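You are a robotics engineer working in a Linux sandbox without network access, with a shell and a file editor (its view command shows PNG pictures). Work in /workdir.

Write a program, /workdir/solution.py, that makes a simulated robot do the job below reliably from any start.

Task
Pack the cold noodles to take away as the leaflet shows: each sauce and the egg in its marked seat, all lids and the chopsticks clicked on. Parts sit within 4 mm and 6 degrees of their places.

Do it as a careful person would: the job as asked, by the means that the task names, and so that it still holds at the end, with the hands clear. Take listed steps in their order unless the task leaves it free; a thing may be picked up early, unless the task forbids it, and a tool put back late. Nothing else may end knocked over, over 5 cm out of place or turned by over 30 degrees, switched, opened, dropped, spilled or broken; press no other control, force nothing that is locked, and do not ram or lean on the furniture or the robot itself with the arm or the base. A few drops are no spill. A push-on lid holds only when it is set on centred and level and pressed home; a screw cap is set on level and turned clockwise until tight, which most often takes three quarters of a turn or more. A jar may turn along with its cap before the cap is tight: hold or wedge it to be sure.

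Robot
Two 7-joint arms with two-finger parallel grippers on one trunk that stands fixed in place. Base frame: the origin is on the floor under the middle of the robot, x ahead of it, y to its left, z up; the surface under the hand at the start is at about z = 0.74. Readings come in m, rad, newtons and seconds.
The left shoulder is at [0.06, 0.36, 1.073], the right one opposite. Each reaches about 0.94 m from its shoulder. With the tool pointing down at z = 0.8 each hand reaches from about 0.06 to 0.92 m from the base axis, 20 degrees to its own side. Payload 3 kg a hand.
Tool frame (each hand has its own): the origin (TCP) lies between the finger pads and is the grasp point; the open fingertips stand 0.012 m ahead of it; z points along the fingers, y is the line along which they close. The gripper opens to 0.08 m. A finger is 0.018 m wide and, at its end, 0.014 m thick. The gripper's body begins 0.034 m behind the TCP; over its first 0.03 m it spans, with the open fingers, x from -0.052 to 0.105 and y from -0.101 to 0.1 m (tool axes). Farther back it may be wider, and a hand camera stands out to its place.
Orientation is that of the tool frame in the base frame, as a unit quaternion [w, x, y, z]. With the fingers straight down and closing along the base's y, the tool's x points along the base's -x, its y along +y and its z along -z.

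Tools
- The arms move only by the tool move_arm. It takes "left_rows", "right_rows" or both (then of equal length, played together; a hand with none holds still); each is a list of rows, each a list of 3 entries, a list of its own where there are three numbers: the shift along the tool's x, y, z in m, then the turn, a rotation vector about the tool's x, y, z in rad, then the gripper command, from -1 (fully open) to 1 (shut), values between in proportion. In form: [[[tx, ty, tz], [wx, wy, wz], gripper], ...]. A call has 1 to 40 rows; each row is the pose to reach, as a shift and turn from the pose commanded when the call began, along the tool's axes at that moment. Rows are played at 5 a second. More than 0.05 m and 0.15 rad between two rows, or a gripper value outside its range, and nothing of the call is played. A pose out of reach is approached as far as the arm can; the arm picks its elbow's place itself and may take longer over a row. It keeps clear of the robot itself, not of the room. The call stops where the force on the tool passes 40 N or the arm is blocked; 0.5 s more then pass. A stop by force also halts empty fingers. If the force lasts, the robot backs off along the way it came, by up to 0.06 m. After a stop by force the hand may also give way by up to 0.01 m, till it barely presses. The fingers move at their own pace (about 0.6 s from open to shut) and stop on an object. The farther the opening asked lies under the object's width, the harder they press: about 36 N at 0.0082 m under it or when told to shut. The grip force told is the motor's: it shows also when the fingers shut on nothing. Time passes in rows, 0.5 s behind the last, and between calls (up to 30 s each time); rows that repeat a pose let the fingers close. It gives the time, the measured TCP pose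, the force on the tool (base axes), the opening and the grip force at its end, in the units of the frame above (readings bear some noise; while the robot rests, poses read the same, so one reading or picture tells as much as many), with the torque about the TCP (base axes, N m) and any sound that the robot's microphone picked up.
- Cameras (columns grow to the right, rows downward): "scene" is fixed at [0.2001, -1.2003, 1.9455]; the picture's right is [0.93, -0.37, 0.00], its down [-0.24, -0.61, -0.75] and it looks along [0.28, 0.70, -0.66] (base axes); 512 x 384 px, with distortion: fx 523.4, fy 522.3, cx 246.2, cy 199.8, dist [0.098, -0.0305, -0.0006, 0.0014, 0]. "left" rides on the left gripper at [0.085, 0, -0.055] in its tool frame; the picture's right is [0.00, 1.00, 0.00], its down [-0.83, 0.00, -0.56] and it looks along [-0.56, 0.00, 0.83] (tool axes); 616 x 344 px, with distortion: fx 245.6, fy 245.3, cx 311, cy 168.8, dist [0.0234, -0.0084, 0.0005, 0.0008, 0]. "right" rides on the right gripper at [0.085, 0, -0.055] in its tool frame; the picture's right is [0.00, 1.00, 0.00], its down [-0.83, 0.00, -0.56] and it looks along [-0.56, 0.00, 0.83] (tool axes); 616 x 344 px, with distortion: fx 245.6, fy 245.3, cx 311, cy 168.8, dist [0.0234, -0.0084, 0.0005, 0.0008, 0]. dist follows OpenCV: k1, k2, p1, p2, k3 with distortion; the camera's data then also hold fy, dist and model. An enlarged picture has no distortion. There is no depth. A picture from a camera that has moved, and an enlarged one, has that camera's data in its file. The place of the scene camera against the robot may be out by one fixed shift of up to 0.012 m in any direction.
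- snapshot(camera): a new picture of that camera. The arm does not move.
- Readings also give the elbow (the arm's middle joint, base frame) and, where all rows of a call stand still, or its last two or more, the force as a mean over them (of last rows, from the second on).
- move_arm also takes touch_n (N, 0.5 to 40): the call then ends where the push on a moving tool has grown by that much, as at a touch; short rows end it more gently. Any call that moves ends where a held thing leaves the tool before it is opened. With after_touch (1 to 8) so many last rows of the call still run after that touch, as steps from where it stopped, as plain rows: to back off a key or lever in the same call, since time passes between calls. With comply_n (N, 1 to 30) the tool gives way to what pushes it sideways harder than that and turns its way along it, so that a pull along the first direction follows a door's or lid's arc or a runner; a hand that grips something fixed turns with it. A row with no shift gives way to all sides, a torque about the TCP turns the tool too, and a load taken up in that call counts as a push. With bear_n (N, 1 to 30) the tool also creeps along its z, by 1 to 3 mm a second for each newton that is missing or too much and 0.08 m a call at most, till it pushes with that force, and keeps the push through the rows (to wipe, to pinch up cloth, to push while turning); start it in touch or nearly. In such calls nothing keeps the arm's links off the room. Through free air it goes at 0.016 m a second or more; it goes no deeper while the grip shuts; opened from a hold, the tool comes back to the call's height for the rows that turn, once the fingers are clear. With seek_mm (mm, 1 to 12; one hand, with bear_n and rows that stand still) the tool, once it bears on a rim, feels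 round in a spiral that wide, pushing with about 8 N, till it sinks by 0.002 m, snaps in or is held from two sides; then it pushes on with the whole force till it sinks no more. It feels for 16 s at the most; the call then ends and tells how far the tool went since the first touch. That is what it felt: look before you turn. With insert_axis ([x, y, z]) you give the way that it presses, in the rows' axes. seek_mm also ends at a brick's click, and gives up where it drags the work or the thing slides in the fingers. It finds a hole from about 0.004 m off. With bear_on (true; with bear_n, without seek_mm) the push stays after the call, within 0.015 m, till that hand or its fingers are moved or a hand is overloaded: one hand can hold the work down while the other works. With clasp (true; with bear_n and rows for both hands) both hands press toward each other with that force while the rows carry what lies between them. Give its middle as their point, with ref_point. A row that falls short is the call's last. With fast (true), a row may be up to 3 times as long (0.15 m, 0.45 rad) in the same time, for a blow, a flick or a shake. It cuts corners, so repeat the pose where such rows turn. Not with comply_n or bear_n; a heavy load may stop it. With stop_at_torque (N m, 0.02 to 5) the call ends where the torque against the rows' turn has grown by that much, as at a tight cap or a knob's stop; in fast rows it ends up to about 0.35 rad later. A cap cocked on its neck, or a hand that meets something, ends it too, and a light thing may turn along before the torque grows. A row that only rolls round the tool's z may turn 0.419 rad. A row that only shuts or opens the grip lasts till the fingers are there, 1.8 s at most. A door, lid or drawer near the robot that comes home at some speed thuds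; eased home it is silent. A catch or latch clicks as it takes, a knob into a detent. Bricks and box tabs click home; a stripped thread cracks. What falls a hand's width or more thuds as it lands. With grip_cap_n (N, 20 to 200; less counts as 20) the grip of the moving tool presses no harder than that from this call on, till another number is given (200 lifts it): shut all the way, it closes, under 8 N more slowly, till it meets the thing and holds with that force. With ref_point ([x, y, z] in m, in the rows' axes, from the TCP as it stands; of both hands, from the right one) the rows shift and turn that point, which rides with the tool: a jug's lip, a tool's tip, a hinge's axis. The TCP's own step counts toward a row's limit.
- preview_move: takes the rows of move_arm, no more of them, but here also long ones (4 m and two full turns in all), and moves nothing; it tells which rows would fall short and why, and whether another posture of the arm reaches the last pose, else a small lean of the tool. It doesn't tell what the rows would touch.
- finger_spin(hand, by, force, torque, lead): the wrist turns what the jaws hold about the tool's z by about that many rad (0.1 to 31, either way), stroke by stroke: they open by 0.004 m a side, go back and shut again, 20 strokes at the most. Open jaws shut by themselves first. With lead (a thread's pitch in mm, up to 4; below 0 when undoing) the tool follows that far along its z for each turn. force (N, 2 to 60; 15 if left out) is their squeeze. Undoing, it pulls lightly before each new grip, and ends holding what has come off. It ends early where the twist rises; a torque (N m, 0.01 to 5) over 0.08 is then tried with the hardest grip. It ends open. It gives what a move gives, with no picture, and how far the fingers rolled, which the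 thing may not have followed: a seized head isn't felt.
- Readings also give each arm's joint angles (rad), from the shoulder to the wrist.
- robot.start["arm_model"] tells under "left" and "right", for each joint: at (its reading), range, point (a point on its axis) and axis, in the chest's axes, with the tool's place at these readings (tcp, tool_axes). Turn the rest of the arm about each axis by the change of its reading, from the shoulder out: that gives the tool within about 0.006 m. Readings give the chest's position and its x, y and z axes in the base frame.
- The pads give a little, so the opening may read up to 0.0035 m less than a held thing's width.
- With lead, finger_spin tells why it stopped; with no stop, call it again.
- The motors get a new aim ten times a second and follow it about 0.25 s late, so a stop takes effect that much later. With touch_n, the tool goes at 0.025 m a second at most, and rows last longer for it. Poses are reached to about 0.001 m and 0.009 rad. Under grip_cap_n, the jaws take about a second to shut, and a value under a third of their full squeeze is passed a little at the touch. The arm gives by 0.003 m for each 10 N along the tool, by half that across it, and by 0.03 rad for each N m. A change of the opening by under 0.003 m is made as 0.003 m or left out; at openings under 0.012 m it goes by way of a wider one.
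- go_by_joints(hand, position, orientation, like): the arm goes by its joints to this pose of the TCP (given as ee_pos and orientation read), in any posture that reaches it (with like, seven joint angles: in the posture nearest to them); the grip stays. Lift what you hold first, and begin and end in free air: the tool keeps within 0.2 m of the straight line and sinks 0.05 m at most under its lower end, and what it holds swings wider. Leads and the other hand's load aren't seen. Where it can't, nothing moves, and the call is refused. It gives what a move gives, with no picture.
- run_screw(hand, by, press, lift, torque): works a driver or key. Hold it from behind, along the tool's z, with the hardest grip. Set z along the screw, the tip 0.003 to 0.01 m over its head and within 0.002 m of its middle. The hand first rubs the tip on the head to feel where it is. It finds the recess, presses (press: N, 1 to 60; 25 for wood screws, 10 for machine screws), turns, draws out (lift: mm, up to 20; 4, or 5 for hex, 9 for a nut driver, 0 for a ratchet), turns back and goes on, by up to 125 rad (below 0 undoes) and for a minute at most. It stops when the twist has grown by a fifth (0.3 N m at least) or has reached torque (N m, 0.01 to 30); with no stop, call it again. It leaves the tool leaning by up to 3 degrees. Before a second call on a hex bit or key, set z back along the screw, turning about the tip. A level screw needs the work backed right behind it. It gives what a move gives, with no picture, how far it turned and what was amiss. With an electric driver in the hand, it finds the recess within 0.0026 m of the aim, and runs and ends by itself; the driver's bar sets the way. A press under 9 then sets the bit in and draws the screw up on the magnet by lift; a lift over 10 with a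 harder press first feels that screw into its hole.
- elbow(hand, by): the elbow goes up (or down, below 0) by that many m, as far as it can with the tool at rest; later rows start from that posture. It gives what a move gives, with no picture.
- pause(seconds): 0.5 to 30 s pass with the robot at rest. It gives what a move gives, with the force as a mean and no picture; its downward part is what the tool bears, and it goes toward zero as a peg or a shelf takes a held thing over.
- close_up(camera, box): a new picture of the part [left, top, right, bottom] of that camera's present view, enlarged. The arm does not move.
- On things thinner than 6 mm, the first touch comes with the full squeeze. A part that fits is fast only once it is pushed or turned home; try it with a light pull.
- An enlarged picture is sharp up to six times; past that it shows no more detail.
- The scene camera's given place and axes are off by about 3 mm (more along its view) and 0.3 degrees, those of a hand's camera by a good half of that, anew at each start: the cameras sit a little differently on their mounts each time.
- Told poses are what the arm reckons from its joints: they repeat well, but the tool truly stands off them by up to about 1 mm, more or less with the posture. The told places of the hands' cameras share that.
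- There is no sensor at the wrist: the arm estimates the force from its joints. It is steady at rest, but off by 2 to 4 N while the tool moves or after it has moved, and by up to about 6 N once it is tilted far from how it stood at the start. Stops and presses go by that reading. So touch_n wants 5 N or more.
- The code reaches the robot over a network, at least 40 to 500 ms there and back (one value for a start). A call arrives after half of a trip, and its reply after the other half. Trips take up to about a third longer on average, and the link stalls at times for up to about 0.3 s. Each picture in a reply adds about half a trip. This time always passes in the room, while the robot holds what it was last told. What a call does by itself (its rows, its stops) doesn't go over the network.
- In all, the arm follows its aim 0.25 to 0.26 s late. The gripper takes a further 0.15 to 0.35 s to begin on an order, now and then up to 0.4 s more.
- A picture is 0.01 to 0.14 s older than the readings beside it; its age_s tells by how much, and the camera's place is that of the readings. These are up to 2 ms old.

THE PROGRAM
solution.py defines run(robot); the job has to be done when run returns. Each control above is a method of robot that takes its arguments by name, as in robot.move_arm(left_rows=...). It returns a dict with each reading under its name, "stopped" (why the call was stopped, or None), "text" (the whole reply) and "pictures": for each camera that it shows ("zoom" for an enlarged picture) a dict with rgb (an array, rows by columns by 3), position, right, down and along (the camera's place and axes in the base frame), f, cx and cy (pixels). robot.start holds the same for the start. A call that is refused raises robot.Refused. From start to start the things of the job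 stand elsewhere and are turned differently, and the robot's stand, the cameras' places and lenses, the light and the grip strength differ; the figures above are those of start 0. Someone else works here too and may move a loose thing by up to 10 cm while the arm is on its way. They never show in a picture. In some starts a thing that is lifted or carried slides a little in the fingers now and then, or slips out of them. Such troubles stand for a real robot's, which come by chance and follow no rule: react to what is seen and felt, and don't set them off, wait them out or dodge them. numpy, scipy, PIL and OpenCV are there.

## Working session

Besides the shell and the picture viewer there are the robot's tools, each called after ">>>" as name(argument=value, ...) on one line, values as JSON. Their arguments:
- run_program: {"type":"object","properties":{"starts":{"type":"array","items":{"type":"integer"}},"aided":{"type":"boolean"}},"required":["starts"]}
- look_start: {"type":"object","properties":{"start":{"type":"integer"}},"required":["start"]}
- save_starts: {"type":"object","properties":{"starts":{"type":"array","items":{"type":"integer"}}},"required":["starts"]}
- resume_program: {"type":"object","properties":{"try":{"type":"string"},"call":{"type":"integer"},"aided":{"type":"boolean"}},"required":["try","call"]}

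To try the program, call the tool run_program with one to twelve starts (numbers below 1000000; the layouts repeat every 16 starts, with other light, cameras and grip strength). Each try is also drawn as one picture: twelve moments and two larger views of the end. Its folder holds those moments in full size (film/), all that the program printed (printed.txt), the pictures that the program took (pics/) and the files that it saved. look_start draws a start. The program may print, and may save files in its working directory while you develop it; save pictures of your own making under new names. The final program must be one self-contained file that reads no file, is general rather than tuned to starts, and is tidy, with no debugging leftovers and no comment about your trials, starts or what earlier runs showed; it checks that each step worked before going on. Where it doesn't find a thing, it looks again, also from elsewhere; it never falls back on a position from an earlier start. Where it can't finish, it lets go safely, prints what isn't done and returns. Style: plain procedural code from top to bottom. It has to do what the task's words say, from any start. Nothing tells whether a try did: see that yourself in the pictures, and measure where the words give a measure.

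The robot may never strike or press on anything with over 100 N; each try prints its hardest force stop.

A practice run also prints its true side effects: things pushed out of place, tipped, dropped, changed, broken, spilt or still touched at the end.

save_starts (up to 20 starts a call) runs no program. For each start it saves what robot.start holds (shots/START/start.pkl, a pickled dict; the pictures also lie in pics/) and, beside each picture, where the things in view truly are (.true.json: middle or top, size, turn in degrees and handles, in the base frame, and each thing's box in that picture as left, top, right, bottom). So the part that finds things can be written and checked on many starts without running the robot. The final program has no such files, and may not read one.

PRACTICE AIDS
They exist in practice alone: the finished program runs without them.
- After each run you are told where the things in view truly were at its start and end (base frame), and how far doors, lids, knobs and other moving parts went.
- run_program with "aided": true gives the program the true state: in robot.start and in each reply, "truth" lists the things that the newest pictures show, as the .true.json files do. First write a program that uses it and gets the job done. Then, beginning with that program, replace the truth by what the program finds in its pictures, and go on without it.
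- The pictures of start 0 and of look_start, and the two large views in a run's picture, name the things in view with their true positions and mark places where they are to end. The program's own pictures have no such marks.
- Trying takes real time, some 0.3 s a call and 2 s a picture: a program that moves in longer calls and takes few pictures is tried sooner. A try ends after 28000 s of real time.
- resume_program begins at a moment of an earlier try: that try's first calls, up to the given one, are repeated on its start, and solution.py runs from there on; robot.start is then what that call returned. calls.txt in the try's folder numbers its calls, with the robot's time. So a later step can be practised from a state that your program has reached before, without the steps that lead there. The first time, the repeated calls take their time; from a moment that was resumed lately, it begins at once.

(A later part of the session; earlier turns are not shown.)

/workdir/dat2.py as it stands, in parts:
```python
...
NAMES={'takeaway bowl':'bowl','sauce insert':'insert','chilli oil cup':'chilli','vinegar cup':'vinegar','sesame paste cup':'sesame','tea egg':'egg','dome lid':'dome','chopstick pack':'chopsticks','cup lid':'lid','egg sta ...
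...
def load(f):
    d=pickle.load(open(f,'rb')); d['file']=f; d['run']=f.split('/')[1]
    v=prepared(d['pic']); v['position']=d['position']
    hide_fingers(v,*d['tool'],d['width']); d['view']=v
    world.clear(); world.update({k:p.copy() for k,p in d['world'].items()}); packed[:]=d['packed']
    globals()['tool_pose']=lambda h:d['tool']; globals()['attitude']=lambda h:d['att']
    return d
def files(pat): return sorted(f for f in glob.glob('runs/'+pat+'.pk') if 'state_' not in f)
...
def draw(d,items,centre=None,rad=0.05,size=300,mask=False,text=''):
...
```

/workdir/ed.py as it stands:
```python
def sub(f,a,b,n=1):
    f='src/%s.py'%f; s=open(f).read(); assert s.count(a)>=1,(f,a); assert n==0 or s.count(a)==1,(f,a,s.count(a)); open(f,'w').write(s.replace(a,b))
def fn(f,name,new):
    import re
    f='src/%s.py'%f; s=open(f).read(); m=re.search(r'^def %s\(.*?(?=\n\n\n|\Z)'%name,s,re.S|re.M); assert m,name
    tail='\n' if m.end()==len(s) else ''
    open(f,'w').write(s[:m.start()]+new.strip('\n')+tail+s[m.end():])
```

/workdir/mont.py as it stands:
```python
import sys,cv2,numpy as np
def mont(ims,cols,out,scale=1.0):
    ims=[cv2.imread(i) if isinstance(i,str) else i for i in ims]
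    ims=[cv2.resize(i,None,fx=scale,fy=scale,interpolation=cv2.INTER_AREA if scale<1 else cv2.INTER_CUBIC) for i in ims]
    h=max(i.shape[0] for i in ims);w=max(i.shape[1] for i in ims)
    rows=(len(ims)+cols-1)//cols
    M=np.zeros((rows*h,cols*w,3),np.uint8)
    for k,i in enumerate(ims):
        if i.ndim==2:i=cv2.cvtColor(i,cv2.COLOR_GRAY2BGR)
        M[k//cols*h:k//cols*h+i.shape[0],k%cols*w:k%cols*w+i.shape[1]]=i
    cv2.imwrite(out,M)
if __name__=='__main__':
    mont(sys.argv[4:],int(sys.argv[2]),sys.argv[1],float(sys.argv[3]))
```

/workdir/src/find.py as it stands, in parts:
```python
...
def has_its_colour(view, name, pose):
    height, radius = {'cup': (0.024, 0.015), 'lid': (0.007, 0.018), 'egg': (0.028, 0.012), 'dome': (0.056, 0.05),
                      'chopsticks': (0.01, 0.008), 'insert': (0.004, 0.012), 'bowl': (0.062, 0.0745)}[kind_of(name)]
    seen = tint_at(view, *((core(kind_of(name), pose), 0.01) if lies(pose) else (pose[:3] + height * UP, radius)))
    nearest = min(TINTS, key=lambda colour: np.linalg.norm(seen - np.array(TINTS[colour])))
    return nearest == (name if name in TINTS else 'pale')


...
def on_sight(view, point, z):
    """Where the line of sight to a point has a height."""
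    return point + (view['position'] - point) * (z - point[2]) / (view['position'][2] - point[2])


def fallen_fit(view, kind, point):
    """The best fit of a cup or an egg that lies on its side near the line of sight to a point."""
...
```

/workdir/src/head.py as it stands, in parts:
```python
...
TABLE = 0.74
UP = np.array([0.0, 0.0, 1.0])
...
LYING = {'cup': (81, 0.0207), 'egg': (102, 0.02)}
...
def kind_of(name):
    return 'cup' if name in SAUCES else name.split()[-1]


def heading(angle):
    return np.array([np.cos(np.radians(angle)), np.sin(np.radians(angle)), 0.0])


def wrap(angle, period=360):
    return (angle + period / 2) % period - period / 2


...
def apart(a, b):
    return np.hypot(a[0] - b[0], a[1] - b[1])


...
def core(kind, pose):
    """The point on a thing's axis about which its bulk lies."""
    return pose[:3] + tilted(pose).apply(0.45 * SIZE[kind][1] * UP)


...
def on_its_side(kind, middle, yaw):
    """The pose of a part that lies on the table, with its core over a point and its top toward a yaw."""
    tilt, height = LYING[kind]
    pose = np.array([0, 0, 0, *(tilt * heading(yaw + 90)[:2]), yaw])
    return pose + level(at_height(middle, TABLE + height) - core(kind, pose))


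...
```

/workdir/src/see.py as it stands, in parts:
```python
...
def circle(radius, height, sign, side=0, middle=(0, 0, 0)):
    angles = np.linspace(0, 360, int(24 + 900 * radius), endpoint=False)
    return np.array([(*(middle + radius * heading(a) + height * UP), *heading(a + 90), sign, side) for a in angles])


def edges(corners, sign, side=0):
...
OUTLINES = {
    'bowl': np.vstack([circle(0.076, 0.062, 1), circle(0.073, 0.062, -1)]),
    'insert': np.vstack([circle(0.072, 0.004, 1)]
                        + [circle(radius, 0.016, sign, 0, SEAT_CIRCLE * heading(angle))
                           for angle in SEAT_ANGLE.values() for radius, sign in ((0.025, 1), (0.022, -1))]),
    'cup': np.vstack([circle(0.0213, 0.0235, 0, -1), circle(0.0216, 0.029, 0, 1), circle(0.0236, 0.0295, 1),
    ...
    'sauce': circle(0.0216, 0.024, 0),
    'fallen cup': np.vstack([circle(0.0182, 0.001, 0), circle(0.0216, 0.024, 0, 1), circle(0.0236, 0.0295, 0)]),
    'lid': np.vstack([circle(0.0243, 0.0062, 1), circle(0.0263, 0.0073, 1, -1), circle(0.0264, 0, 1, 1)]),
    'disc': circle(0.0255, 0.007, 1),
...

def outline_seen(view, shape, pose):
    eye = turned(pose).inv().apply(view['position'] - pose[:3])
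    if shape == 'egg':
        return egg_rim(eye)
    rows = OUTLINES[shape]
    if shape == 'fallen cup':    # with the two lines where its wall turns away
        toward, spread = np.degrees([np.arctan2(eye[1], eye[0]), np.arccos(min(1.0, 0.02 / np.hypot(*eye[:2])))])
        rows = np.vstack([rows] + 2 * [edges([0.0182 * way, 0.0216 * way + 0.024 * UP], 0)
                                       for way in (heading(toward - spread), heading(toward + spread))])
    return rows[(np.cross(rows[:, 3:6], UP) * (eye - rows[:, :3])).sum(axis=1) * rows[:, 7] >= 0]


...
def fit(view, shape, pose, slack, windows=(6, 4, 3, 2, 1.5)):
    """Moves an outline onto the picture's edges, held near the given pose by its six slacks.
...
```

>>> run_program(starts=[64,65,66,68,69,70,71,72], aided=true)

```text
start 64: the program ran to its end; ended at 451 s after 211 calls; force stops 0; side effects: none; picture: runs/036_start64/film.png
truly, at the start (base frame, m): takeaway bowl middle [0.752, 0.051, 0.771], turned -103.0 degrees; sauce insert middle [0.695, 0.259, 0.748], turned -88.0 degrees; chilli oil cup middle [0.787, -0.208, 0.755], turned -102.0 degrees; vinegar cup middle [0.694, -0.293, 0.755], turned -62.0 degrees; sesame paste cup middle [0.729, -0.102, 0.755], turned -100.0 degrees; tea egg middle [0.804, -0.086, 0.771], turned -90.0 degrees; cup lid middle [0.595, -0.081, 0.744], turned -89.0 degrees; cup lid middle [0.59, -0.163, 0.744], turned -81.0 degrees; cup lid middle [0.611, -0.277, 0.744], turned -118.0 degrees; dome lid middle [0.872, 0.302, 0.775], turned -85.0 degrees; chopstick pack middle [0.593, 0.057, 0.757], turned -105.0 degrees; chopstick rest middle [0.592, 0.052, 0.746], turned -105.0 degrees
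truly, at the end (base frame, m): takeaway bowl middle [0.752, 0.051, 0.771], turned -103.0 degrees; sauce insert middle [0.751, 0.051, 0.8], turned -90.0 degrees; chilli oil cup middle [0.781, 0.08, 0.811], turned 14.0 degrees; vinegar cup middle [0.781, 0.02, 0.811], turned 75.0 degrees; sesame paste cup middle [0.722, 0.08, 0.811], turned -173.0 degrees; tea egg middle [0.76, -0.14, 0.76], turned 89.0 degrees; cup lid middle [0.595, -0.081, 0.744], turned -89.0 degrees; cup lid middle [0.59, -0.163, 0.744], turned -81.0 degrees; cup lid middle [0.611, -0.277, 0.744], turned -118.0 degrees; dome lid middle [0.872, 0.302, 0.775], turned -85.0 degrees; chopstick pack middle [0.593, 0.057, 0.757], turned -105.0 degrees
packed 4 t=450 cpu=75 | ins1.0 chi0.8 vin1.3 ses1.0 !!egg165.9 dz-63 t84 !!dom278.2 dz-57 y5 !!cho371.3 dz-102 y-20 | slip@35; set_down(chilli)@35; survey(chilli)@35; topple ses [ 0.74 -0.12] dir 293; survey(sesame)@84; topple egg [ 0.77 -0.14] dir 202; survey(egg)@114; nograsp egg; go_over(egg)@121; survey(egg)@121; nograsp egg; go_over(egg)@127; survey(egg)@127; go_over(egg)@141; survey(egg)@141; nograsp egg; go_over(egg)@149; survey(egg)@149; nograsp egg; go_over(egg)@157; survey(egg)@157; nograsp egg; go_over(egg)@165; survey(egg)@165; set_down(egg)@188; survey(egg)@195; nograsp egg; go_over(egg)@203; survey(egg)@203

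start 65: the program ran to its end; ended at 356 s after 143 calls; force stops 0; side effects: none; picture: runs/036_start65/film.png
truly, at the start (base frame, m): takeaway bowl middle [0.76, 0.061, 0.771], turned -107.0 degrees; sauce insert middle [0.643, 0.253, 0.748], turned -93.0 degrees; chilli oil cup middle [0.774, -0.184, 0.755], turned -73.0 degrees; vinegar cup middle [0.769, -0.27, 0.755], turned -105.0 degrees; sesame paste cup middle [0.727, -0.083, 0.755], turned -84.0 degrees; tea egg middle [0.813, -0.099, 0.771], turned -75.0 degrees; cup lid middle [0.58, -0.092, 0.744], turned -100.0 degrees; cup lid middle [0.604, -0.172, 0.744], turned -88.0 degrees; cup lid middle [0.688, -0.263, 0.744], turned -66.0 degrees; dome lid middle [0.835, 0.276, 0.775], turned -79.0 degrees; chopstick pack middle [0.585, 0.065, 0.757], turned -81.0 degrees; chopstick rest middle [0.585, 0.06, 0.746], turned -81.0 degrees; egg stand middle [0.813, -0.099, 0.747], turned -75.0 degrees
truly, at the end (base frame, m): takeaway bowl middle [0.76, 0.061, 0.771], turned -107.0 degrees; sauce insert middle [0.761, 0.061, 0.8], turned -90.0 degrees; chilli oil cup middle [0.791, 0.089, 0.811], turned 39.0 degrees; vinegar cup middle [0.79, 0.031, 0.811], turned 14.0 degrees; sesame paste cup middle [0.734, -0.092, 0.761], turned -153.0 degrees; tea egg middle [0.813, -0.099, 0.771], turned -75.0 degrees; cup lid middle [0.58, -0.092, 0.744], turned -100.0 degrees; cup lid middle [0.604, -0.172, 0.744], turned -88.0 degrees; cup lid middle [0.688, -0.263, 0.744], turned -66.0 degrees; dome lid middle [0.835, 0.276, 0.775], turned -79.0 degrees; chopstick pack middle [0.585, 0.065, 0.757], turned -81.0 degrees
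packed 3 t=355 cpu=44 | ins1.0 chi1.7 vin0.8 !!ses182.7 dz-50 t81 !!egg153.8 dz-52 !!dom227.7 dz-57 y11 !!cho327.1 dz-102 y-2 | topple ses [ 0.72 -0.08] dir 321; survey(sesame)@73; nograsp sesame; go_over(sesame)@81; survey(sesame)@81; nograsp sesame; go_over(sesame)@85; survey(sesame)@85; nograsp sesame; go_over(sesame)@92; survey(sesame)@92; go_over(sesame)@100; survey(sesame)@100; nograsp sesame; go_over(sesame)@109; survey(sesame)@109; nograsp sesame; go_over(sesame)@118; survey(sesame)@118; nograsp sesame; go_over(sesame)@126; survey(sesame)@126; nograsp sesame; go_over(sesame)@135; survey(sesame)@135

start 66: the program ran to its end; ended at 201 s after 93 calls; force stops 0; side effects: none; picture: runs/036_start66/film.png
truly, at the start (base frame, m): takeaway bowl middle [0.789, 0.053, 0.771], turned -101.0 degrees; sauce insert middle [0.636, 0.282, 0.748], turned -100.0 degrees; chilli oil cup middle [0.691, -0.18, 0.755], turned -66.0 degrees; vinegar cup middle [0.714, -0.281, 0.755], turned -103.0 degrees; sesame paste cup middle [0.745, -0.089, 0.755], turned -82.0 degrees; tea egg middle [0.813, -0.168, 0.771], turned -75.0 degrees; cup lid middle [0.63, -0.098, 0.744], turned -83.0 degrees; cup lid middle [0.577, -0.174, 0.744], turned -80.0 degrees; cup lid middle [0.633, -0.307, 0.744], turned -129.0 degrees; dome lid middle [0.834, 0.289, 0.775], turned -97.0 degrees; chopstick pack middle [0.571, 0.063, 0.757], turned -92.0 degrees; chopstick rest middle [0.571, 0.058, 0.746], turned -92.0 degrees
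truly, at the end (base frame, m): takeaway bowl middle [0.789, 0.053, 0.771], turned -101.0 degrees; sauce insert middle [0.789, 0.053, 0.8], turned -90.0 degrees; chilli oil cup middle [0.819, 0.082, 0.811], turned -11.0 degrees; vinegar cup middle [0.689, -0.282, 0.761], turned -178.0 degrees; sesame paste cup middle [0.745, -0.089, 0.755], turned -82.0 degrees; tea egg middle [0.813, -0.168, 0.771], turned -75.0 degrees; cup lid middle [0.63, -0.098, 0.744], turned -83.0 degrees; cup lid middle [0.577, -0.174, 0.744], turned -80.0 degrees; cup lid middle [0.633, -0.307, 0.744], turned -129.0 degrees; dome lid middle [0.834, 0.289, 0.775], turned -97.0 degrees; chopstick pack middle [0.571, 0.063, 0.757], turned -92.0 degrees
packed 2 t=200 cpu=40 | ins0.0 chi0.8 !!vin331.7 dz-50 t82 !!ses172.3 dz-56 !!egg198.7 dz-52 !!dom240.3 dz-57 y-7 !!cho346.8 dz-102 y5 | topple vin [ 0.69 -0.3 ] dir 138; survey(vinegar)@55; go_over(vinegar)@61; survey(vinegar)@61; go_over(vinegar)@74; survey(vinegar)@74

start 68: the program ran to its end; ended at 235 s after 99 calls; force stops 0; side effects: none; picture: runs/036_start68/film.png
truly, at the start (base frame, m): takeaway bowl middle [0.79, 0.034, 0.771], turned -87.0 degrees; sauce insert middle [0.64, 0.261, 0.748], turned -97.0 degrees; chilli oil cup middle [0.686, -0.165, 0.755], turned -103.0 degrees; vinegar cup middle [0.789, -0.262, 0.755], turned -68.0 degrees; sesame paste cup middle [0.731, -0.092, 0.755], turned -81.0 degrees; tea egg middle [0.806, -0.167, 0.771], turned -93.0 degrees; cup lid middle [0.597, -0.082, 0.744], turned -89.0 degrees; cup lid middle [0.606, -0.185, 0.744], turned -86.0 degrees; cup lid middle [0.689, -0.292, 0.744], turned -109.0 degrees; dome lid middle [0.831, 0.317, 0.775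], turned -95.0 degrees; chopstick pack middle [0.607, 0.056, 0.757], turned -86.0 degrees; chopstick rest middle [0.608, 0.051, 0.746], turned -86.0 degrees; egg stand middle [0.806, -0.167, 0.747], turned -93.0 degrees
truly, at the end (base frame, m): takeaway bowl middle [0.79, 0.034, 0.771], turned -87.0 degrees; sauce insert middle [0.789, 0.034, 0.8], turned -90.0 degrees; chilli oil cup middle [0.82, 0.063, 0.811], turned -74.0 degrees; vinegar cup middle [0.768, -0.255, 0.761], turned -24.0 degrees; sesame paste cup middle [0.731, -0.092, 0.755], turned -81.0 degrees; tea egg middle [0.806, -0.167, 0.771], turned -93.0 degrees; cup lid middle [0.597, -0.082, 0.744], turned -89.0 degrees; cup lid middle [0.606, -0.185, 0.744], turned -86.0 degrees; cup lid middle [0.689, -0.292, 0.744], turned -109.0 degrees; dome lid middle [0.831, 0.317, 0.775], turned -95.0 degrees; chopstick pack middle [0.607, 0.056, 0.757], turned -86.0 degrees
packed 2 t=233 cpu=62 | ins1.0 chi1.5 !!vin264.2 dz-50 t81 !!ses158.2 dz-56 !!egg177.6 dz-52 !!dom286.0 dz-57 y-5 !!cho343.9 dz-102 y9 | topple vin [ 0.77 -0.26] dir 109; survey(vinegar)@54; nograsp vinegar; go_over(vinegar)@64; survey(vinegar)@64; nograsp vinegar; go_over(vinegar)@67; survey(vinegar)@67; nograsp vinegar; go_over(vinegar)@74; survey(vinegar)@74; nograsp vinegar; go_over(vinegar)@77; survey(vinegar)@77; nograsp vinegar; go_over(vinegar)@87; survey(vinegar)@87; nograsp vinegar; go_over(vinegar)@89; survey(vinegar)@89; nograsp vinegar; go_over(vinegar)@91; survey(vinegar)@91; nograsp vinegar; go_over(vinegar)@93; survey(vinegar)@93

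start 69: the program ran to its end; ended at 285 s after 131 calls; force stops 0; side effects: togo egg is still touched; picture: runs/036_start69/film.png
truly, at the start (base frame, m): takeaway bowl middle [0.742, 0.063, 0.771], turned -112.0 degrees; sauce insert middle [0.644, 0.274, 0.748], turned -93.0 degrees; chilli oil cup middle [0.69, -0.185, 0.755], turned -88.0 degrees; vinegar cup middle [0.738, -0.295, 0.755], turned -102.0 degrees; sesame paste cup middle [0.712, -0.099, 0.755], turned -94.0 degrees; tea egg middle [0.794, -0.091, 0.771], turned -74.0 degrees; cup lid middle [0.575, -0.09, 0.744], turned -94.0 degrees; cup lid middle [0.598, -0.183, 0.744], turned -97.0 degrees; cup lid middle [0.611, -0.272, 0.744], turned -58.0 degrees; dome lid middle [0.831, 0.269, 0.775], turned -91.0 degrees; chopstick pack middle [0.601, 0.055, 0.757], turned -90.0 degrees; chopstick rest middle [0.601, 0.05, 0.746], turned -90.0 degrees; egg stand middle [0.794, -0.091, 0.747], turned -74.0 degrees
truly, at the end (base frame, m): takeaway bowl middle [0.742, 0.063, 0.771], turned -112.0 degrees; sauce insert middle [0.742, 0.063, 0.8], turned -90.0 degrees; chilli oil cup middle [0.772, 0.092, 0.811], turned 149.0 degrees; vinegar cup middle [0.773, 0.032, 0.811], turned 33.0 degrees; sesame paste cup middle [0.713, 0.091, 0.811], turned -111.0 degrees; tea egg middle [0.733, -0.115, 0.878], turned 146.0 degrees; cup lid middle [0.575, -0.09, 0.744], turned -94.0 degrees; dome lid middle [0.831, 0.269, 0.775], turned -91.0 degrees; chopstick pack middle [0.601, 0.055, 0.757], turned -90.0 degrees; egg stand middle [0.794, -0.091, 0.747], turned -74.0 degrees; chopstick rest middle [0.601, 0.05, 0.746], turned -90.0 degrees; leaflet middle [1.069, 0.058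, 0.873], turned -100.0 degrees
packed 4 t=284 cpu=20 | ins0.0 chi0.8 vin1.8 ses1.8 !!egg149.7 dz55 t81 !!dom224.4 dz-57 !!cho314.2 dz-102 | topple chi [ 0.68 -0.19] dir 241; survey(chilli)@38; topple egg [ 0.74 -0.13] dir 207; survey(egg)@109; reach@125; reach@126; reach@127

start 70: the program ran to its end; ended at 365 s after 160 calls; force stops 0; side effects: none; picture: runs/036_start70/film.png
truly, at the start (base frame, m): takeaway bowl middle [0.732, 0.04, 0.771], turned -91.0 degrees; sauce insert middle [0.644, 0.275, 0.748], turned -81.0 degrees; chilli oil cup middle [0.719, -0.167, 0.755], turned -114.0 degrees; vinegar cup middle [0.816, -0.282, 0.755], turned -80.0 degrees; sesame paste cup middle [0.73, -0.084, 0.755], turned -100.0 degrees; tea egg middle [0.863, -0.125, 0.771], turned -86.0 degrees; cup lid middle [0.578, -0.083, 0.744], turned -100.0 degrees; cup lid middle [0.587, -0.177, 0.744], turned -78.0 degrees; cup lid middle [0.647, -0.307, 0.744], turned -83.0 degrees; dome lid middle [0.829, 0.271, 0.775], turned -85.0 degrees; chopstick pack middle [0.603, 0.065, 0.757], turned -90.0 degrees; chopstick rest middle [0.603, 0.06, 0.746], turned -90.0 degrees; egg stand middle [0.863, -0.125, 0.747], turned -86.0 degrees
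truly, at the end (base frame, m): takeaway bowl middle [0.732, 0.04, 0.771], turned -91.0 degrees; sauce insert middle [0.732, 0.04, 0.8], turned -90.0 degrees; chilli oil cup middle [0.762, 0.071, 0.811], turned -84.0 degrees; vinegar cup middle [0.762, 0.011, 0.811], turned -88.0 degrees; sesame paste cup middle [0.703, 0.071, 0.811], turned 134.0 degrees; tea egg middle [0.617, 0.301, 0.759], turned 96.0 degrees; cup lid middle [0.578, -0.083, 0.744], turned -100.0 degrees; cup lid middle [0.587, -0.177, 0.744], turned -78.0 degrees; cup lid middle [0.647, -0.307, 0.744], turned -83.0 degrees; dome lid middle [0.829, 0.271, 0.775], turned -85.0 degrees; chopstick pack middle [0.603, 0.065, 0.757], turned -90.0 degrees
packed 4 t=364 cpu=48 | ins0.0 chi1.3 vin0.8 ses1.5 !!egg303.0 dz-64 t102 !!dom250.5 dz-57 y5 !!cho305.8 dz-102 y-5 | slip@31; topple chi [ 0.74 -0.15] dir 329; survey(chilli)@35; topple egg [ 0.8  -0.15] dir 135; survey(egg)@101; survey(egg)@127; go_over(egg)@142; survey(egg)@142

start 71: the program ran to its end; ended at 303 s after 135 calls; force stops 0; side effects: none; picture: runs/036_start71/film.png
truly, at the start (base frame, m): takeaway bowl middle [0.786, 0.043, 0.771], turned -90.0 degrees; sauce insert middle [0.637, 0.284, 0.748], turned -93.0 degrees; chilli oil cup middle [0.774, -0.163, 0.755], turned -59.0 degrees; vinegar cup middle [0.819, -0.299, 0.755], turned -60.0 degrees; sesame paste cup middle [0.719, -0.086, 0.755], turned -95.0 degrees; tea egg middle [0.863, -0.132, 0.771], turned -70.0 degrees; cup lid middle [0.584, -0.088, 0.744], turned -86.0 degrees; cup lid middle [0.575, -0.17, 0.744], turned -93.0 degrees; cup lid middle [0.683, -0.251, 0.744], turned -76.0 degrees; dome lid middle [0.826, 0.248, 0.775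], turned -93.0 degrees; chopstick pack middle [0.597, 0.056, 0.757], turned -81.0 degrees; chopstick rest middle [0.598, 0.051, 0.746], turned -81.0 degrees; egg stand middle [0.863, -0.132, 0.747], turned -70.0 degrees
truly, at the end (base frame, m): takeaway bowl middle [0.786, 0.043, 0.771], turned -90.0 degrees; sauce insert middle [0.786, 0.043, 0.8], turned -90.0 degrees; chilli oil cup middle [0.817, 0.073, 0.811], turned -3.0 degrees; vinegar cup middle [0.816, 0.013, 0.811], turned 56.0 degrees; sesame paste cup middle [0.732, -0.089, 0.761], turned 58.0 degrees; tea egg middle [0.863, -0.132, 0.771], turned -70.0 degrees; cup lid middle [0.584, -0.088, 0.744], turned -86.0 degrees; cup lid middle [0.575, -0.17, 0.744], turned -93.0 degrees; cup lid middle [0.683, -0.251, 0.744], turned -76.0 degrees; dome lid middle [0.826, 0.248, 0.775], turned -93.0 degrees; chopstick pack middle [0.597, 0.056, 0.757], turned -81.0 degrees
packed 3 t=302 cpu=45 | ins0.0 chi1.3 vin0.4 !!ses163.5 dz-50 t82 !!egg180.3 dz-52 !!dom208.9 dz-57 y-3 !!cho298.8 dz-102 y12 | topple ses [ 0.72 -0.09] dir 316; survey(sesame)@75; nograsp sesame; go_over(sesame)@82; survey(sesame)@82; nograsp sesame; go_over(sesame)@90; survey(sesame)@90; nograsp sesame; go_over(sesame)@98; survey(sesame)@98; nograsp sesame; go_over(sesame)@102; survey(sesame)@102; nograsp sesame; go_over(sesame)@104; survey(sesame)@104; nograsp sesame; go_over(sesame)@110; survey(sesame)@110; nograsp sesame; go_over(sesame)@118; survey(sesame)@118; pick_up(sesame)@128; survey(sesame)@128

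start 72: the program ran to its end; ended at 405 s after 182 calls; force stops 0; side effects: none; picture: runs/036_start72/film.png
truly, at the start (base frame, m): takeaway bowl middle [0.761, 0.045, 0.771], turned -101.0 degrees; sauce insert middle [0.659, 0.268, 0.748], turned -67.0 degrees; chilli oil cup middle [0.726, -0.16, 0.755], turned -98.0 degrees; vinegar cup middle [0.782, -0.236, 0.755], turned -61.0 degrees; sesame paste cup middle [0.739, -0.091, 0.755], turned -89.0 degrees; tea egg middle [0.815, -0.126, 0.771], turned -88.0 degrees; cup lid middle [0.588, -0.089, 0.744], turned -95.0 degrees; cup lid middle [0.642, -0.18, 0.744], turned -73.0 degrees; cup lid middle [0.633, -0.279, 0.744], turned -86.0 degrees; dome lid middle [0.864, 0.294, 0.775], turned -77.0 degrees; chopstick pack middle [0.594, 0.059, 0.757], turned -99.0 degrees; chopstick rest middle [0.593, 0.055, 0.746], turned -99.0 degrees; egg stand middle [0.815, -0.126, 0.747], turned -88.0 degrees
truly, at the end (base frame, m): takeaway bowl middle [0.761, 0.045, 0.771], turned -101.0 degrees; sauce insert middle [0.762, 0.045, 0.8], turned -90.0 degrees; chilli oil cup middle [0.792, 0.074, 0.811], turned 37.0 degrees; vinegar cup middle [0.792, 0.014, 0.811], turned 75.0 degrees; sesame paste cup middle [0.733, 0.075, 0.811], turned 144.0 degrees; tea egg middle [0.858, -0.174, 0.76], turned 91.0 degrees; cup lid middle [0.588, -0.089, 0.744], turned -95.0 degrees; cup lid middle [0.642, -0.18, 0.744], turned -73.0 degrees; cup lid middle [0.633, -0.279, 0.744], turned -86.0 degrees; dome lid middle [0.864, 0.294, 0.775], turned -77.0 degrees; chopstick pack middle [0.594, 0.059, 0.757], turned -99.0 degrees
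packed 4 t=404 cpu=59 | ins1.0 chi0.8 vin1.3 ses0.8 !!egg227.2 dz-63 t84 !!dom269.5 dz-57 y13 !!cho357.9 dz-102 y-22 | topple vin [ 0.78 -0.24] dir 240; survey(vinegar)@54; go_over(vinegar)@60; survey(vinegar)@60; topple egg [ 0.87 -0.18] dir 196; survey(egg)@118; nograsp egg; go_over(egg)@123; survey(egg)@123; nograsp egg; go_over(egg)@127; survey(egg)@127; go_over(egg)@137; survey(egg)@137; nograsp egg; go_over(egg)@145; survey(egg)@145; nograsp egg; go_over(egg)@153; survey(egg)@153; nograsp egg; go_over(egg)@157; survey(egg)@157; nograsp egg; go_over(egg)@159; survey(egg)@159; nograsp egg; go_over(egg)@174; survey(egg)@174
```

```bash
cd /workdir && for s in 69 70; do echo "## $s"; awk '/NOTE topple egg/{f=1} f' runs/036_start$s/log.txt | grep -v "survey [bdcv]" | cut -c1-230 | head -34; done; cat > k6.py <<'E'
from dat2 import *
ims=[]
for run,name in (('66','vinegar'),('68','vinegar'),('72','vinegar'),('69','chilli'),('64','egg'),('72','egg')):
    k=0
    for f in files('036_start%s/*'%run):
        d=pickle.load(open(f,'rb'))
        T=[t for t in d['truth'] if NAMES.get(t['name'])==name and t['tilt']>45]
        if not T or d['held']: continue
        if d['tag']=='survey' and k>=3: continue
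        d=load(f); c=np.array(T[0]['centre']); kind=kind_of(name)
        s,p=fallen_fit(d['view'],kind,c)
        ims.append(draw(d,[({'cup':'fallen cup'}.get(kind,kind),p,(0,255,0))],c,0.045,220,text='%.2f %d %s'%(s,p[5],'c' if has_its_colour(d['view'],name,p) else '-'))); k+=1
        if k==5: break
    ims+=[np.zeros((220,220,3),np.uint8)]*(5-k)
mont(ims,5,'v/k1.png')
E
python k6.py
```

```text
## 69
NOTE topple egg [ 0.74 -0.13] dir 207
NOTE survey(egg)@109
 look 20 survey left call 113 t 251.4
 look 21 survey left call 115 t 256.6
  survey egg [   0.753   -0.114    0.765   62.423  -80.669 -142.267] err [17.5 18.5 32.1] dyaw 0.0 tilt 102/84
  survey sesame lid [ 0.61  -0.272  0.74   0.     0.     0.   ] err [-1.5 -0.1  0.5] dyaw 0.0 tilt 0/0
=== PACK egg call 115
 grasp egg {'cost': 13.05, 'hand': 'right', 'goal': [0.71, 0.03, 0.8, 0.0, 0.0, -142.27], 'offset': 0, 'wide': 0.06, 'take': [-142.27, 40.0], 'put': [46, -62]}
 look 22 go_over right call 119 t 268.4
  locate egg [   0.7594   -0.1184    0.7651   51.1403  -88.2534 -149.9089] err [23.4 13.6 32.1] dyaw 0.0 tilt 102/84
  go_over egg True call 119
   move True call 120 off [-0.8  0.4 -0.6] [-0. -0.] F [1.4, -0.3, -1.1]
 look 23 pick_up right call 121 t 270.8
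  locate egg [   0.7593   -0.1182    0.7651   49.9915  -88.9092 -150.652 ] err [23.3 13.8 32.1] dyaw 0.0 tilt 102/84
   move True call 122 off [ 0.   0.3 -0.2] [-0.1  0. ] F [0.2, -0.4, -0.4]
   fingers 0.0370 0.039 7.5
  pick_up egg True call 123
   >> call 125 281.3 right hand out of reach, approached as far as the arm can: row 5 (row 5: joint 5, 6 at its end (1 is at the shoulder); short by 0.007 m and 0.122 rad)
NOTE reach@125
Stopped, row 1 steps farther than a row can; nothing moved. Not done: egg, dome, chopsticks
   >> call 126 282.6 right hand out of reach, approached as far as the arm can: row 1 (row 1: joint 5, 6 at its end (1 is at the shoulder); short by 0.008 m and 0.0 rad)
NOTE reach@126
   move False call 126 off [ -0.1  -0.2 -75.4] [-0.1  0.1] F [1.4, -1.1, -1.2]
   >> call 127 283.7 right hand out of reach, approached as far as the arm can: row 1 (row 1: joint 5, 6 at its end (1 is at the shoulder); short by 0.005 m and 0.0 rad)
NOTE reach@127
   move False call 127 off [ -0.9  -0.7 -68.9] [ 0.1 -0.1] F [2.7, -1.8, -2.6]
ins0.0 chi0.8 vin1.8 ses1.8 !!egg149.7 dz55 t81 !!dom224.4 dz-57 !!cho314.2 dz-102
## 70
NOTE topple egg [ 0.8  -0.15] dir 135
NOTE survey(egg)@101
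 look 19 survey right call 105 t 230.4
 look 20 survey right call 107 t 235.4
 look 21 survey right call 109 t 240.2
  survey egg [  0.764  -0.125   0.765  43.812  92.112 -25.437] err [-31.1   8.9  33.1] dyaw 0.0 tilt 102/102
  survey sesame lid [ 0.645 -0.308  0.74   0.     0.     0.   ] err [-1.5 -1.4  0.5] dyaw 0.0 tilt 0/0
=== PACK egg call 109
 grasp egg {'cost': 6.11, 'hand': 'left', 'goal': [0.64, 0.3, 0.77, -0.0, -102.0, 180.0], 'offset': 0, 'wide': 0.06, 'take': [-205.44, 35.0], 'put': [0.0, 35.0]}
 look 22 go_over left call 113 t 253.4
  locate egg [  0.815   -0.1489   0.7651 -59.0117 -83.1963 144.6517] err [ 20.  -14.9  33.1] dyaw 0.0 tilt 102/102
 grasp egg {'cost': 11.95, 'hand': 'left', 'goal': [0.64, 0.3, 0.77, -0.0, -102.0, 180.0], 'offset': 0, 'wide': 0.06, 'take': [-215.35, 35.0], 'put': [-180.0, 35.0]}
 look 23 go_over left call 117 t 259.3
  locate egg [  0.8149  -0.153    0.7651 -69.7389 -74.4345 136.8654] err [ 19.9 -19.   33.1] dyaw 0.0 tilt 102/102
  go_over egg True call 117
   move True call 118 off [-0.5  0.9 -0.7] [ 0.1 -0.3] F [-0.9, 0.0, 0.1]
 look 24 pick_up left call 119 t 261.4
  locate egg [  0.8157  -0.1521   0.7651 -65.809  -77.9306 139.8204] err [ 20.7 -18.1  33.1] dyaw 0.0 tilt 102/102
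   move True call 120 off [-1.2  0.   0.8] [-0.1 -0.1] F [-0.7, 0.0, -1.1]
   fingers 0.0370 0.0389 9.7
  pick_up egg True call 121
   move True call 125 off [-0.5 -0.6  0.9] [0.3 0. ] F [-0.6, 0.1, 3.4]
   fingers 0.0480 0.0477 0.1
NOTE survey(egg)@127
 look 25 survey left call 131 t 292.6
 look 26 survey left call 133 t 297.4
 look 27 survey left call 135 t 302.2
 look 28 survey right call 138 t 312.3
  survey egg [   0.628    0.311    0.765   86.921  -53.374 -121.552] err [11.1 10.4 33.1] dyaw 0.0 tilt 102/102
  survey sesame lid [ 0.646 -0.308  0.74   0.     0.     0.   ] err [-0.8 -1.3  0.5] dyaw 0.0 tilt 0/0
 grasp egg {'cost': 4.18, 'hand': 'left', 'goal': [0.64, 0.3, 0.77, -0.0, -102.0, 180.0], 'offset': 0, 'wide': 0.06, 'take': [58.45, 20.0], 'put': [0.0, 20.0]}
 look 29 go_over left call 142 t 323.7
  locate egg None [([0.617, 0.301, 0.759], 102)]
  go_over egg False call 142
```

View /workdir/v/k1.png

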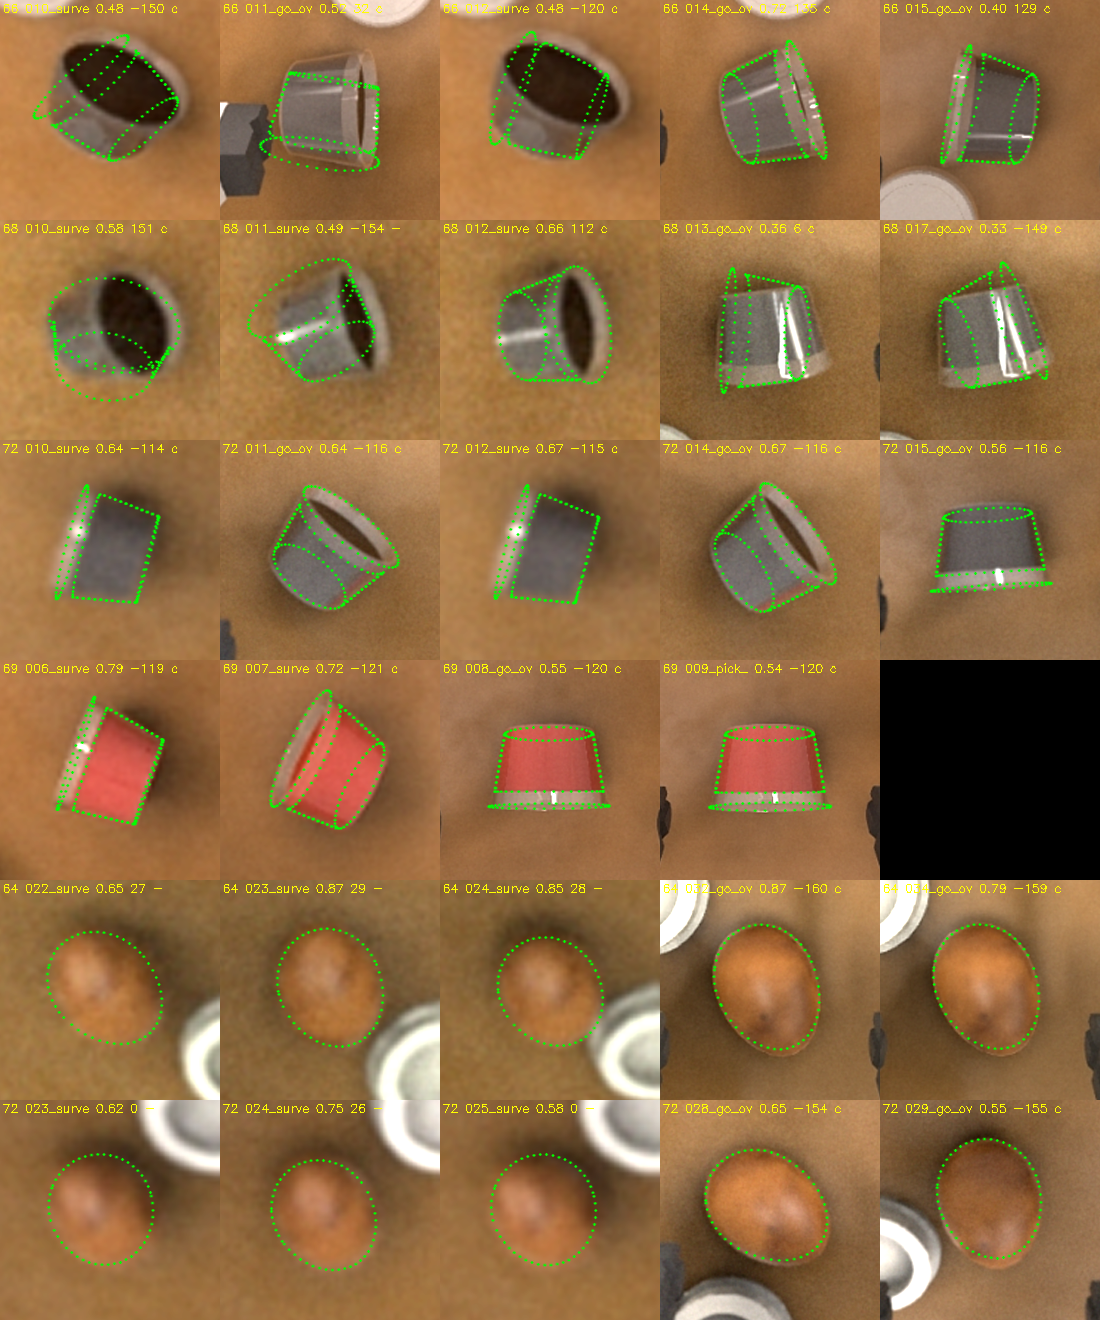

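```bash
cd /workdir && python - <<'E'
from ed import *
sub('see',"""    'fallen cup': np.vstack([circle(0.0182, 0.001, 0), circle(0.0216, 0.024, 0, 1), circle(0.0236, 0.0295, 0)]),
""","")
sub('see',"""    rows = OUTLINES[shape]
    if shape == 'fallen cup':    # with the two lines where its wall turns away
        toward, spread = np.degrees([np.arctan2(eye[1], eye[0]), np.arccos(min(1.0, 0.02 / np.hypot(*eye[:2])))])
        rows = np.vstack([rows] + 2 * [edges([0.0182 * way, 0.0216 * way + 0.024 * UP], 0)
                                       for way in (heading(toward - spread), heading(toward + spread))])
""","""    rows = cup_side(eye) if shape == 'fallen cup' else OUTLINES[shape]
""")
sub('see','''def outline_seen(''','''def cup_side(eye):
    """A cup's outline from a point beside it: base, sauce, rim, and the lines where its wall turns away."""
    toward, spread = np.degrees([np.arctan2(eye[1], eye[0]), np.arccos(min(1.0, 0.02 / np.hypot(*eye[:2])))])
    return np.vstack([circle(0.0182, 0.001, 0, eye[2] > 0), circle(0.0216, 0.024, 0, eye[2] < 0.024), circle(0.0236, 0.0295, 0)]
                     + [edges([0.0182 * heading(a), 0.0216 * heading(a) + 0.024 * UP], 0)
                        for a in (toward - spread, toward + spread)])


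def outline_seen(''')
E
cat > k7.py <<'E'
from dat2 import *
import dat2,sys,time
DIR={'035_start48':('sesame',89),'036_start66':('vinegar',132),'036_start68':('vinegar',112),'036_start72':('vinegar',-116),'036_start69':('chilli',-120),'036_start65':('sesame',-39),'036_start71':('sesame',-44),'036_start64':('sesame',-67),'036_start70':('chilli',-31)}
S=[]
for run,(name,dr) in DIR.items():
    k=0
    for f in files(run+'/*'):
        d=pickle.load(open(f,'rb'))
        T=[t for t in d['truth'] if NAMES.get(t['name'])==name and t['tilt']>45]
        if not T or d['held']: continue
        k+=1
        if k>9: break
        S.append((load(f),name,dr,np.array(T[0]['centre'])))
def ff(view,kind,point,W,step,tsl,psl):
    fits=[]
    for yaw in range(0,360,step):
        pose=on_its_side(kind,on_sight(view,point,TABLE+LYING[kind][1]),yaw)
        for w in W:
            share,pose=fit(view,'fallen cup',pose,(psl,psl,.0005,tsl,tsl,0),w)
            pose=on_its_side(kind,core(kind,pose),np.degrees(np.arctan2(-pose[3],pose[4])))
        fits.append((share,pose))
    return max(fits,key=lambda r:r[0])
if __name__=='__main__':
  for W,step,tsl,psl in ((((9,6,4),(4,3,2,1.5)),30,10,.004),(((16,12,9),(6,4,2,1.5)),30,10,.004),(((16,12,9),(6,4,2,1.5)),20,4,.004),(((12,9),(6,4),(3,2,1.5)),15,4,.004)):
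    rng=np.random.default_rng(0); R={True:[],False:[]}; t0=time.time()
    for d,name,dr,c in S:
        s,p=ff(d['view'],'cup',c+np.r_[rng.normal(0,.004,2),0],W,step,tsl,psl)
        R[d['tag']=='survey'].append((abs(wrap(p[5]-dr))<12 and apart(core('cup',p),c)<.006,s))
    print(W,step,tsl,'%.2fs'%((time.time()-t0)/len(S)))
    for k,r in R.items():
        r=np.array(r); print('  far' if k else '  near',len(r),'ok %.2f'%r[:,0].mean(),'share ok',np.percentile(r[r[:,0]>0,1],[0,25,50,75]).round(2),'bad',r[r[:,0]==0,1].round(2))
E
python k7.py
```

```text
((9, 6, 4), (4, 3, 2, 1.5)) 30 10 0.19s
  far 37 ok 0.92 share ok [0.46 0.7  0.75 0.81] bad [0.63 0.39 0.4 ]
  near 22 ok 0.59 share ok [0.28 0.45 0.49 0.62] bad [0.42 0.36 0.38 0.36 0.32 0.33 0.23 0.43 0.24]
((16, 12, 9), (6, 4, 2, 1.5)) 30 10 0.19s
  far 37 ok 0.95 share ok [0.47 0.67 0.72 0.81] bad [0.41 0.53]
  near 22 ok 0.77 share ok [0.31 0.53 0.59 0.68] bad [0.51 0.31 0.33 0.34 0.3 ]
((16, 12, 9), (6, 4, 2, 1.5)) 20 4 0.30s
  far 37 ok 0.95 share ok [0.43 0.66 0.71 0.76] bad [0.42 0.59]
  near 22 ok 0.77 share ok [0.3  0.53 0.61 0.7 ] bad [0.51 0.3  0.33 0.34 0.27]
((12, 9), (6, 4), (3, 2, 1.5)) 15 4 0.39s
  far 37 ok 0.92 share ok [0.49 0.7  0.77 0.8 ] bad [0.41 0.44 0.67]
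  near 22 ok 0.73 share ok [0.3  0.52 0.57 0.65] bad [0.39 0.47 0.36 0.34 0.4  0.29]
```

```bash
cd /workdir && cat > k8.py <<'E'
from k7 import *
rng=np.random.default_rng(0); ims=[]
for d,name,dr,c in S:
    s,p=ff(d['view'],'cup',c+np.r_[rng.normal(0,.004,2),0],((24,16,10),(6,4,2,1.5)),30,10,.004)
    ok=abs(wrap(p[5]-dr))<12 and apart(core('cup',p),c)<.006
    if not ok or (d['tag']!='survey' and s<.5):
        q=on_its_side('cup',c,dr); s2,q=fit(d['view'],'fallen cup',q,(.004,.004,.0005,5,5,0),(9,6,4,2,1.5))
        ims.append(draw(d,[('fallen cup',p,(0,255,0)),('fallen cup',q,(255,0,0))][:2-ok],c,0.04,240,text='%.2f %d/%d %.2f'%(s,p[5],dr,s2)))
mont(ims,5,'v/k1.png')
E
python k8.py
```

```text
(no output)
```

View /workdir/v/k1.png

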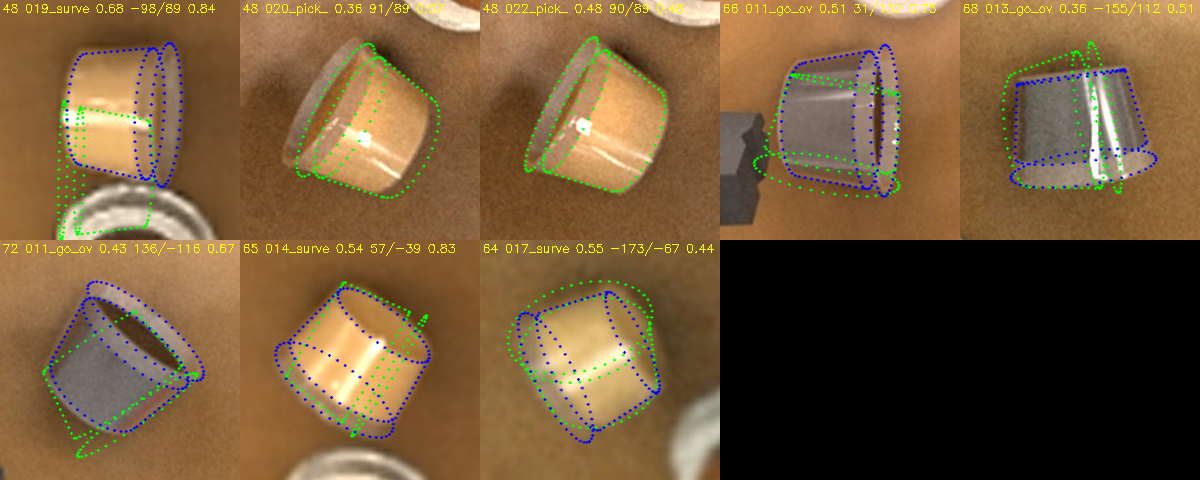

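```bash
cd /workdir && cat > k8.py <<'E'
from k7 import *
def ff2(view,kind,point,W,n,r):
    # starts spiral round the point while the yaw goes round several times
    fits=[]; mid=on_sight(view,point,TABLE+LYING[kind][1])
    for k in range(n):
        yaw=k*137.5
        pose=on_its_side(kind,mid+r*heading(k*90)*(k%5>0),yaw)
        for w in W:
            share,pose=fit(view,'fallen cup',pose,(.004,.004,.0005,10,10,0),w)
            pose=on_its_side(kind,core(kind,pose),np.degrees(np.arctan2(-pose[3],pose[4])))
        fits.append((share,pose))
    return max(fits,key=lambda r:r[0])
def ff3(view,kind,point,W,r):
    return max((ff(view,kind,point+r*heading(a),W,30,10,.004) for a in (0,120,240)),key=lambda r:r[0])
def ff4(view,kind,point,W,r):
    best=ff(view,kind,point,W,30,10,.004)
    for _ in range(r): best=max(best,ff(view,kind,core(kind,best[1]),W,20,10,.004),key=lambda r:r[0])
    return best
W=((16,12,9),(6,4,2,1.5))
for nm,F in (('3pos',lambda v,c:ff3(v,'cup',c,W,.004)),('spiral48',lambda v,c:ff2(v,'cup',c,W,48,.005)),('again',lambda v,c:ff4(v,'cup',c,W,1))):
    rng=np.random.default_rng(0); R={True:[],False:[]}; t0=time.time()
    for d,name,dr,c in S:
      for rep in range(1+(d['tag']!='survey')):
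        s,p=F(d['view'],c+np.r_[rng.normal(0,.004,2),0])
        R[d['tag']=='survey'].append((abs(wrap(p[5]-dr))<12 and apart(core('cup',p),c)<.006,s))
    print(nm,'%.2fs'%((time.time()-t0)/81))
    for k,r in R.items():
        r=np.array(r); print('  far' if k else '  near',len(r),'ok %.2f'%r[:,0].mean(),'share ok',np.percentile(r[r[:,0]>0,1],[0,25,50,75]).round(2),'bad',r[r[:,0]==0,1].round(2))
E
python k8.py
```

```text
3pos 0.63s
  far 37 ok 0.95 share ok [0.6  0.69 0.74 0.81] bad [0.66 0.62]
  near 44 ok 0.98 share ok [0.32 0.56 0.61 0.68] bad [0.41]
spiral48 0.81s
  far 37 ok 1.00 share ok [0.61 0.71 0.76 0.81] bad []
  near 44 ok 0.95 share ok [0.39 0.57 0.62 0.69] bad [0.37 0.38]
again 0.48s
  far 37 ok 0.97 share ok [0.57 0.69 0.74 0.81] bad [0.66]
  near 44 ok 0.95 share ok [0.34 0.54 0.61 0.69] bad [0.43 0.41]
```

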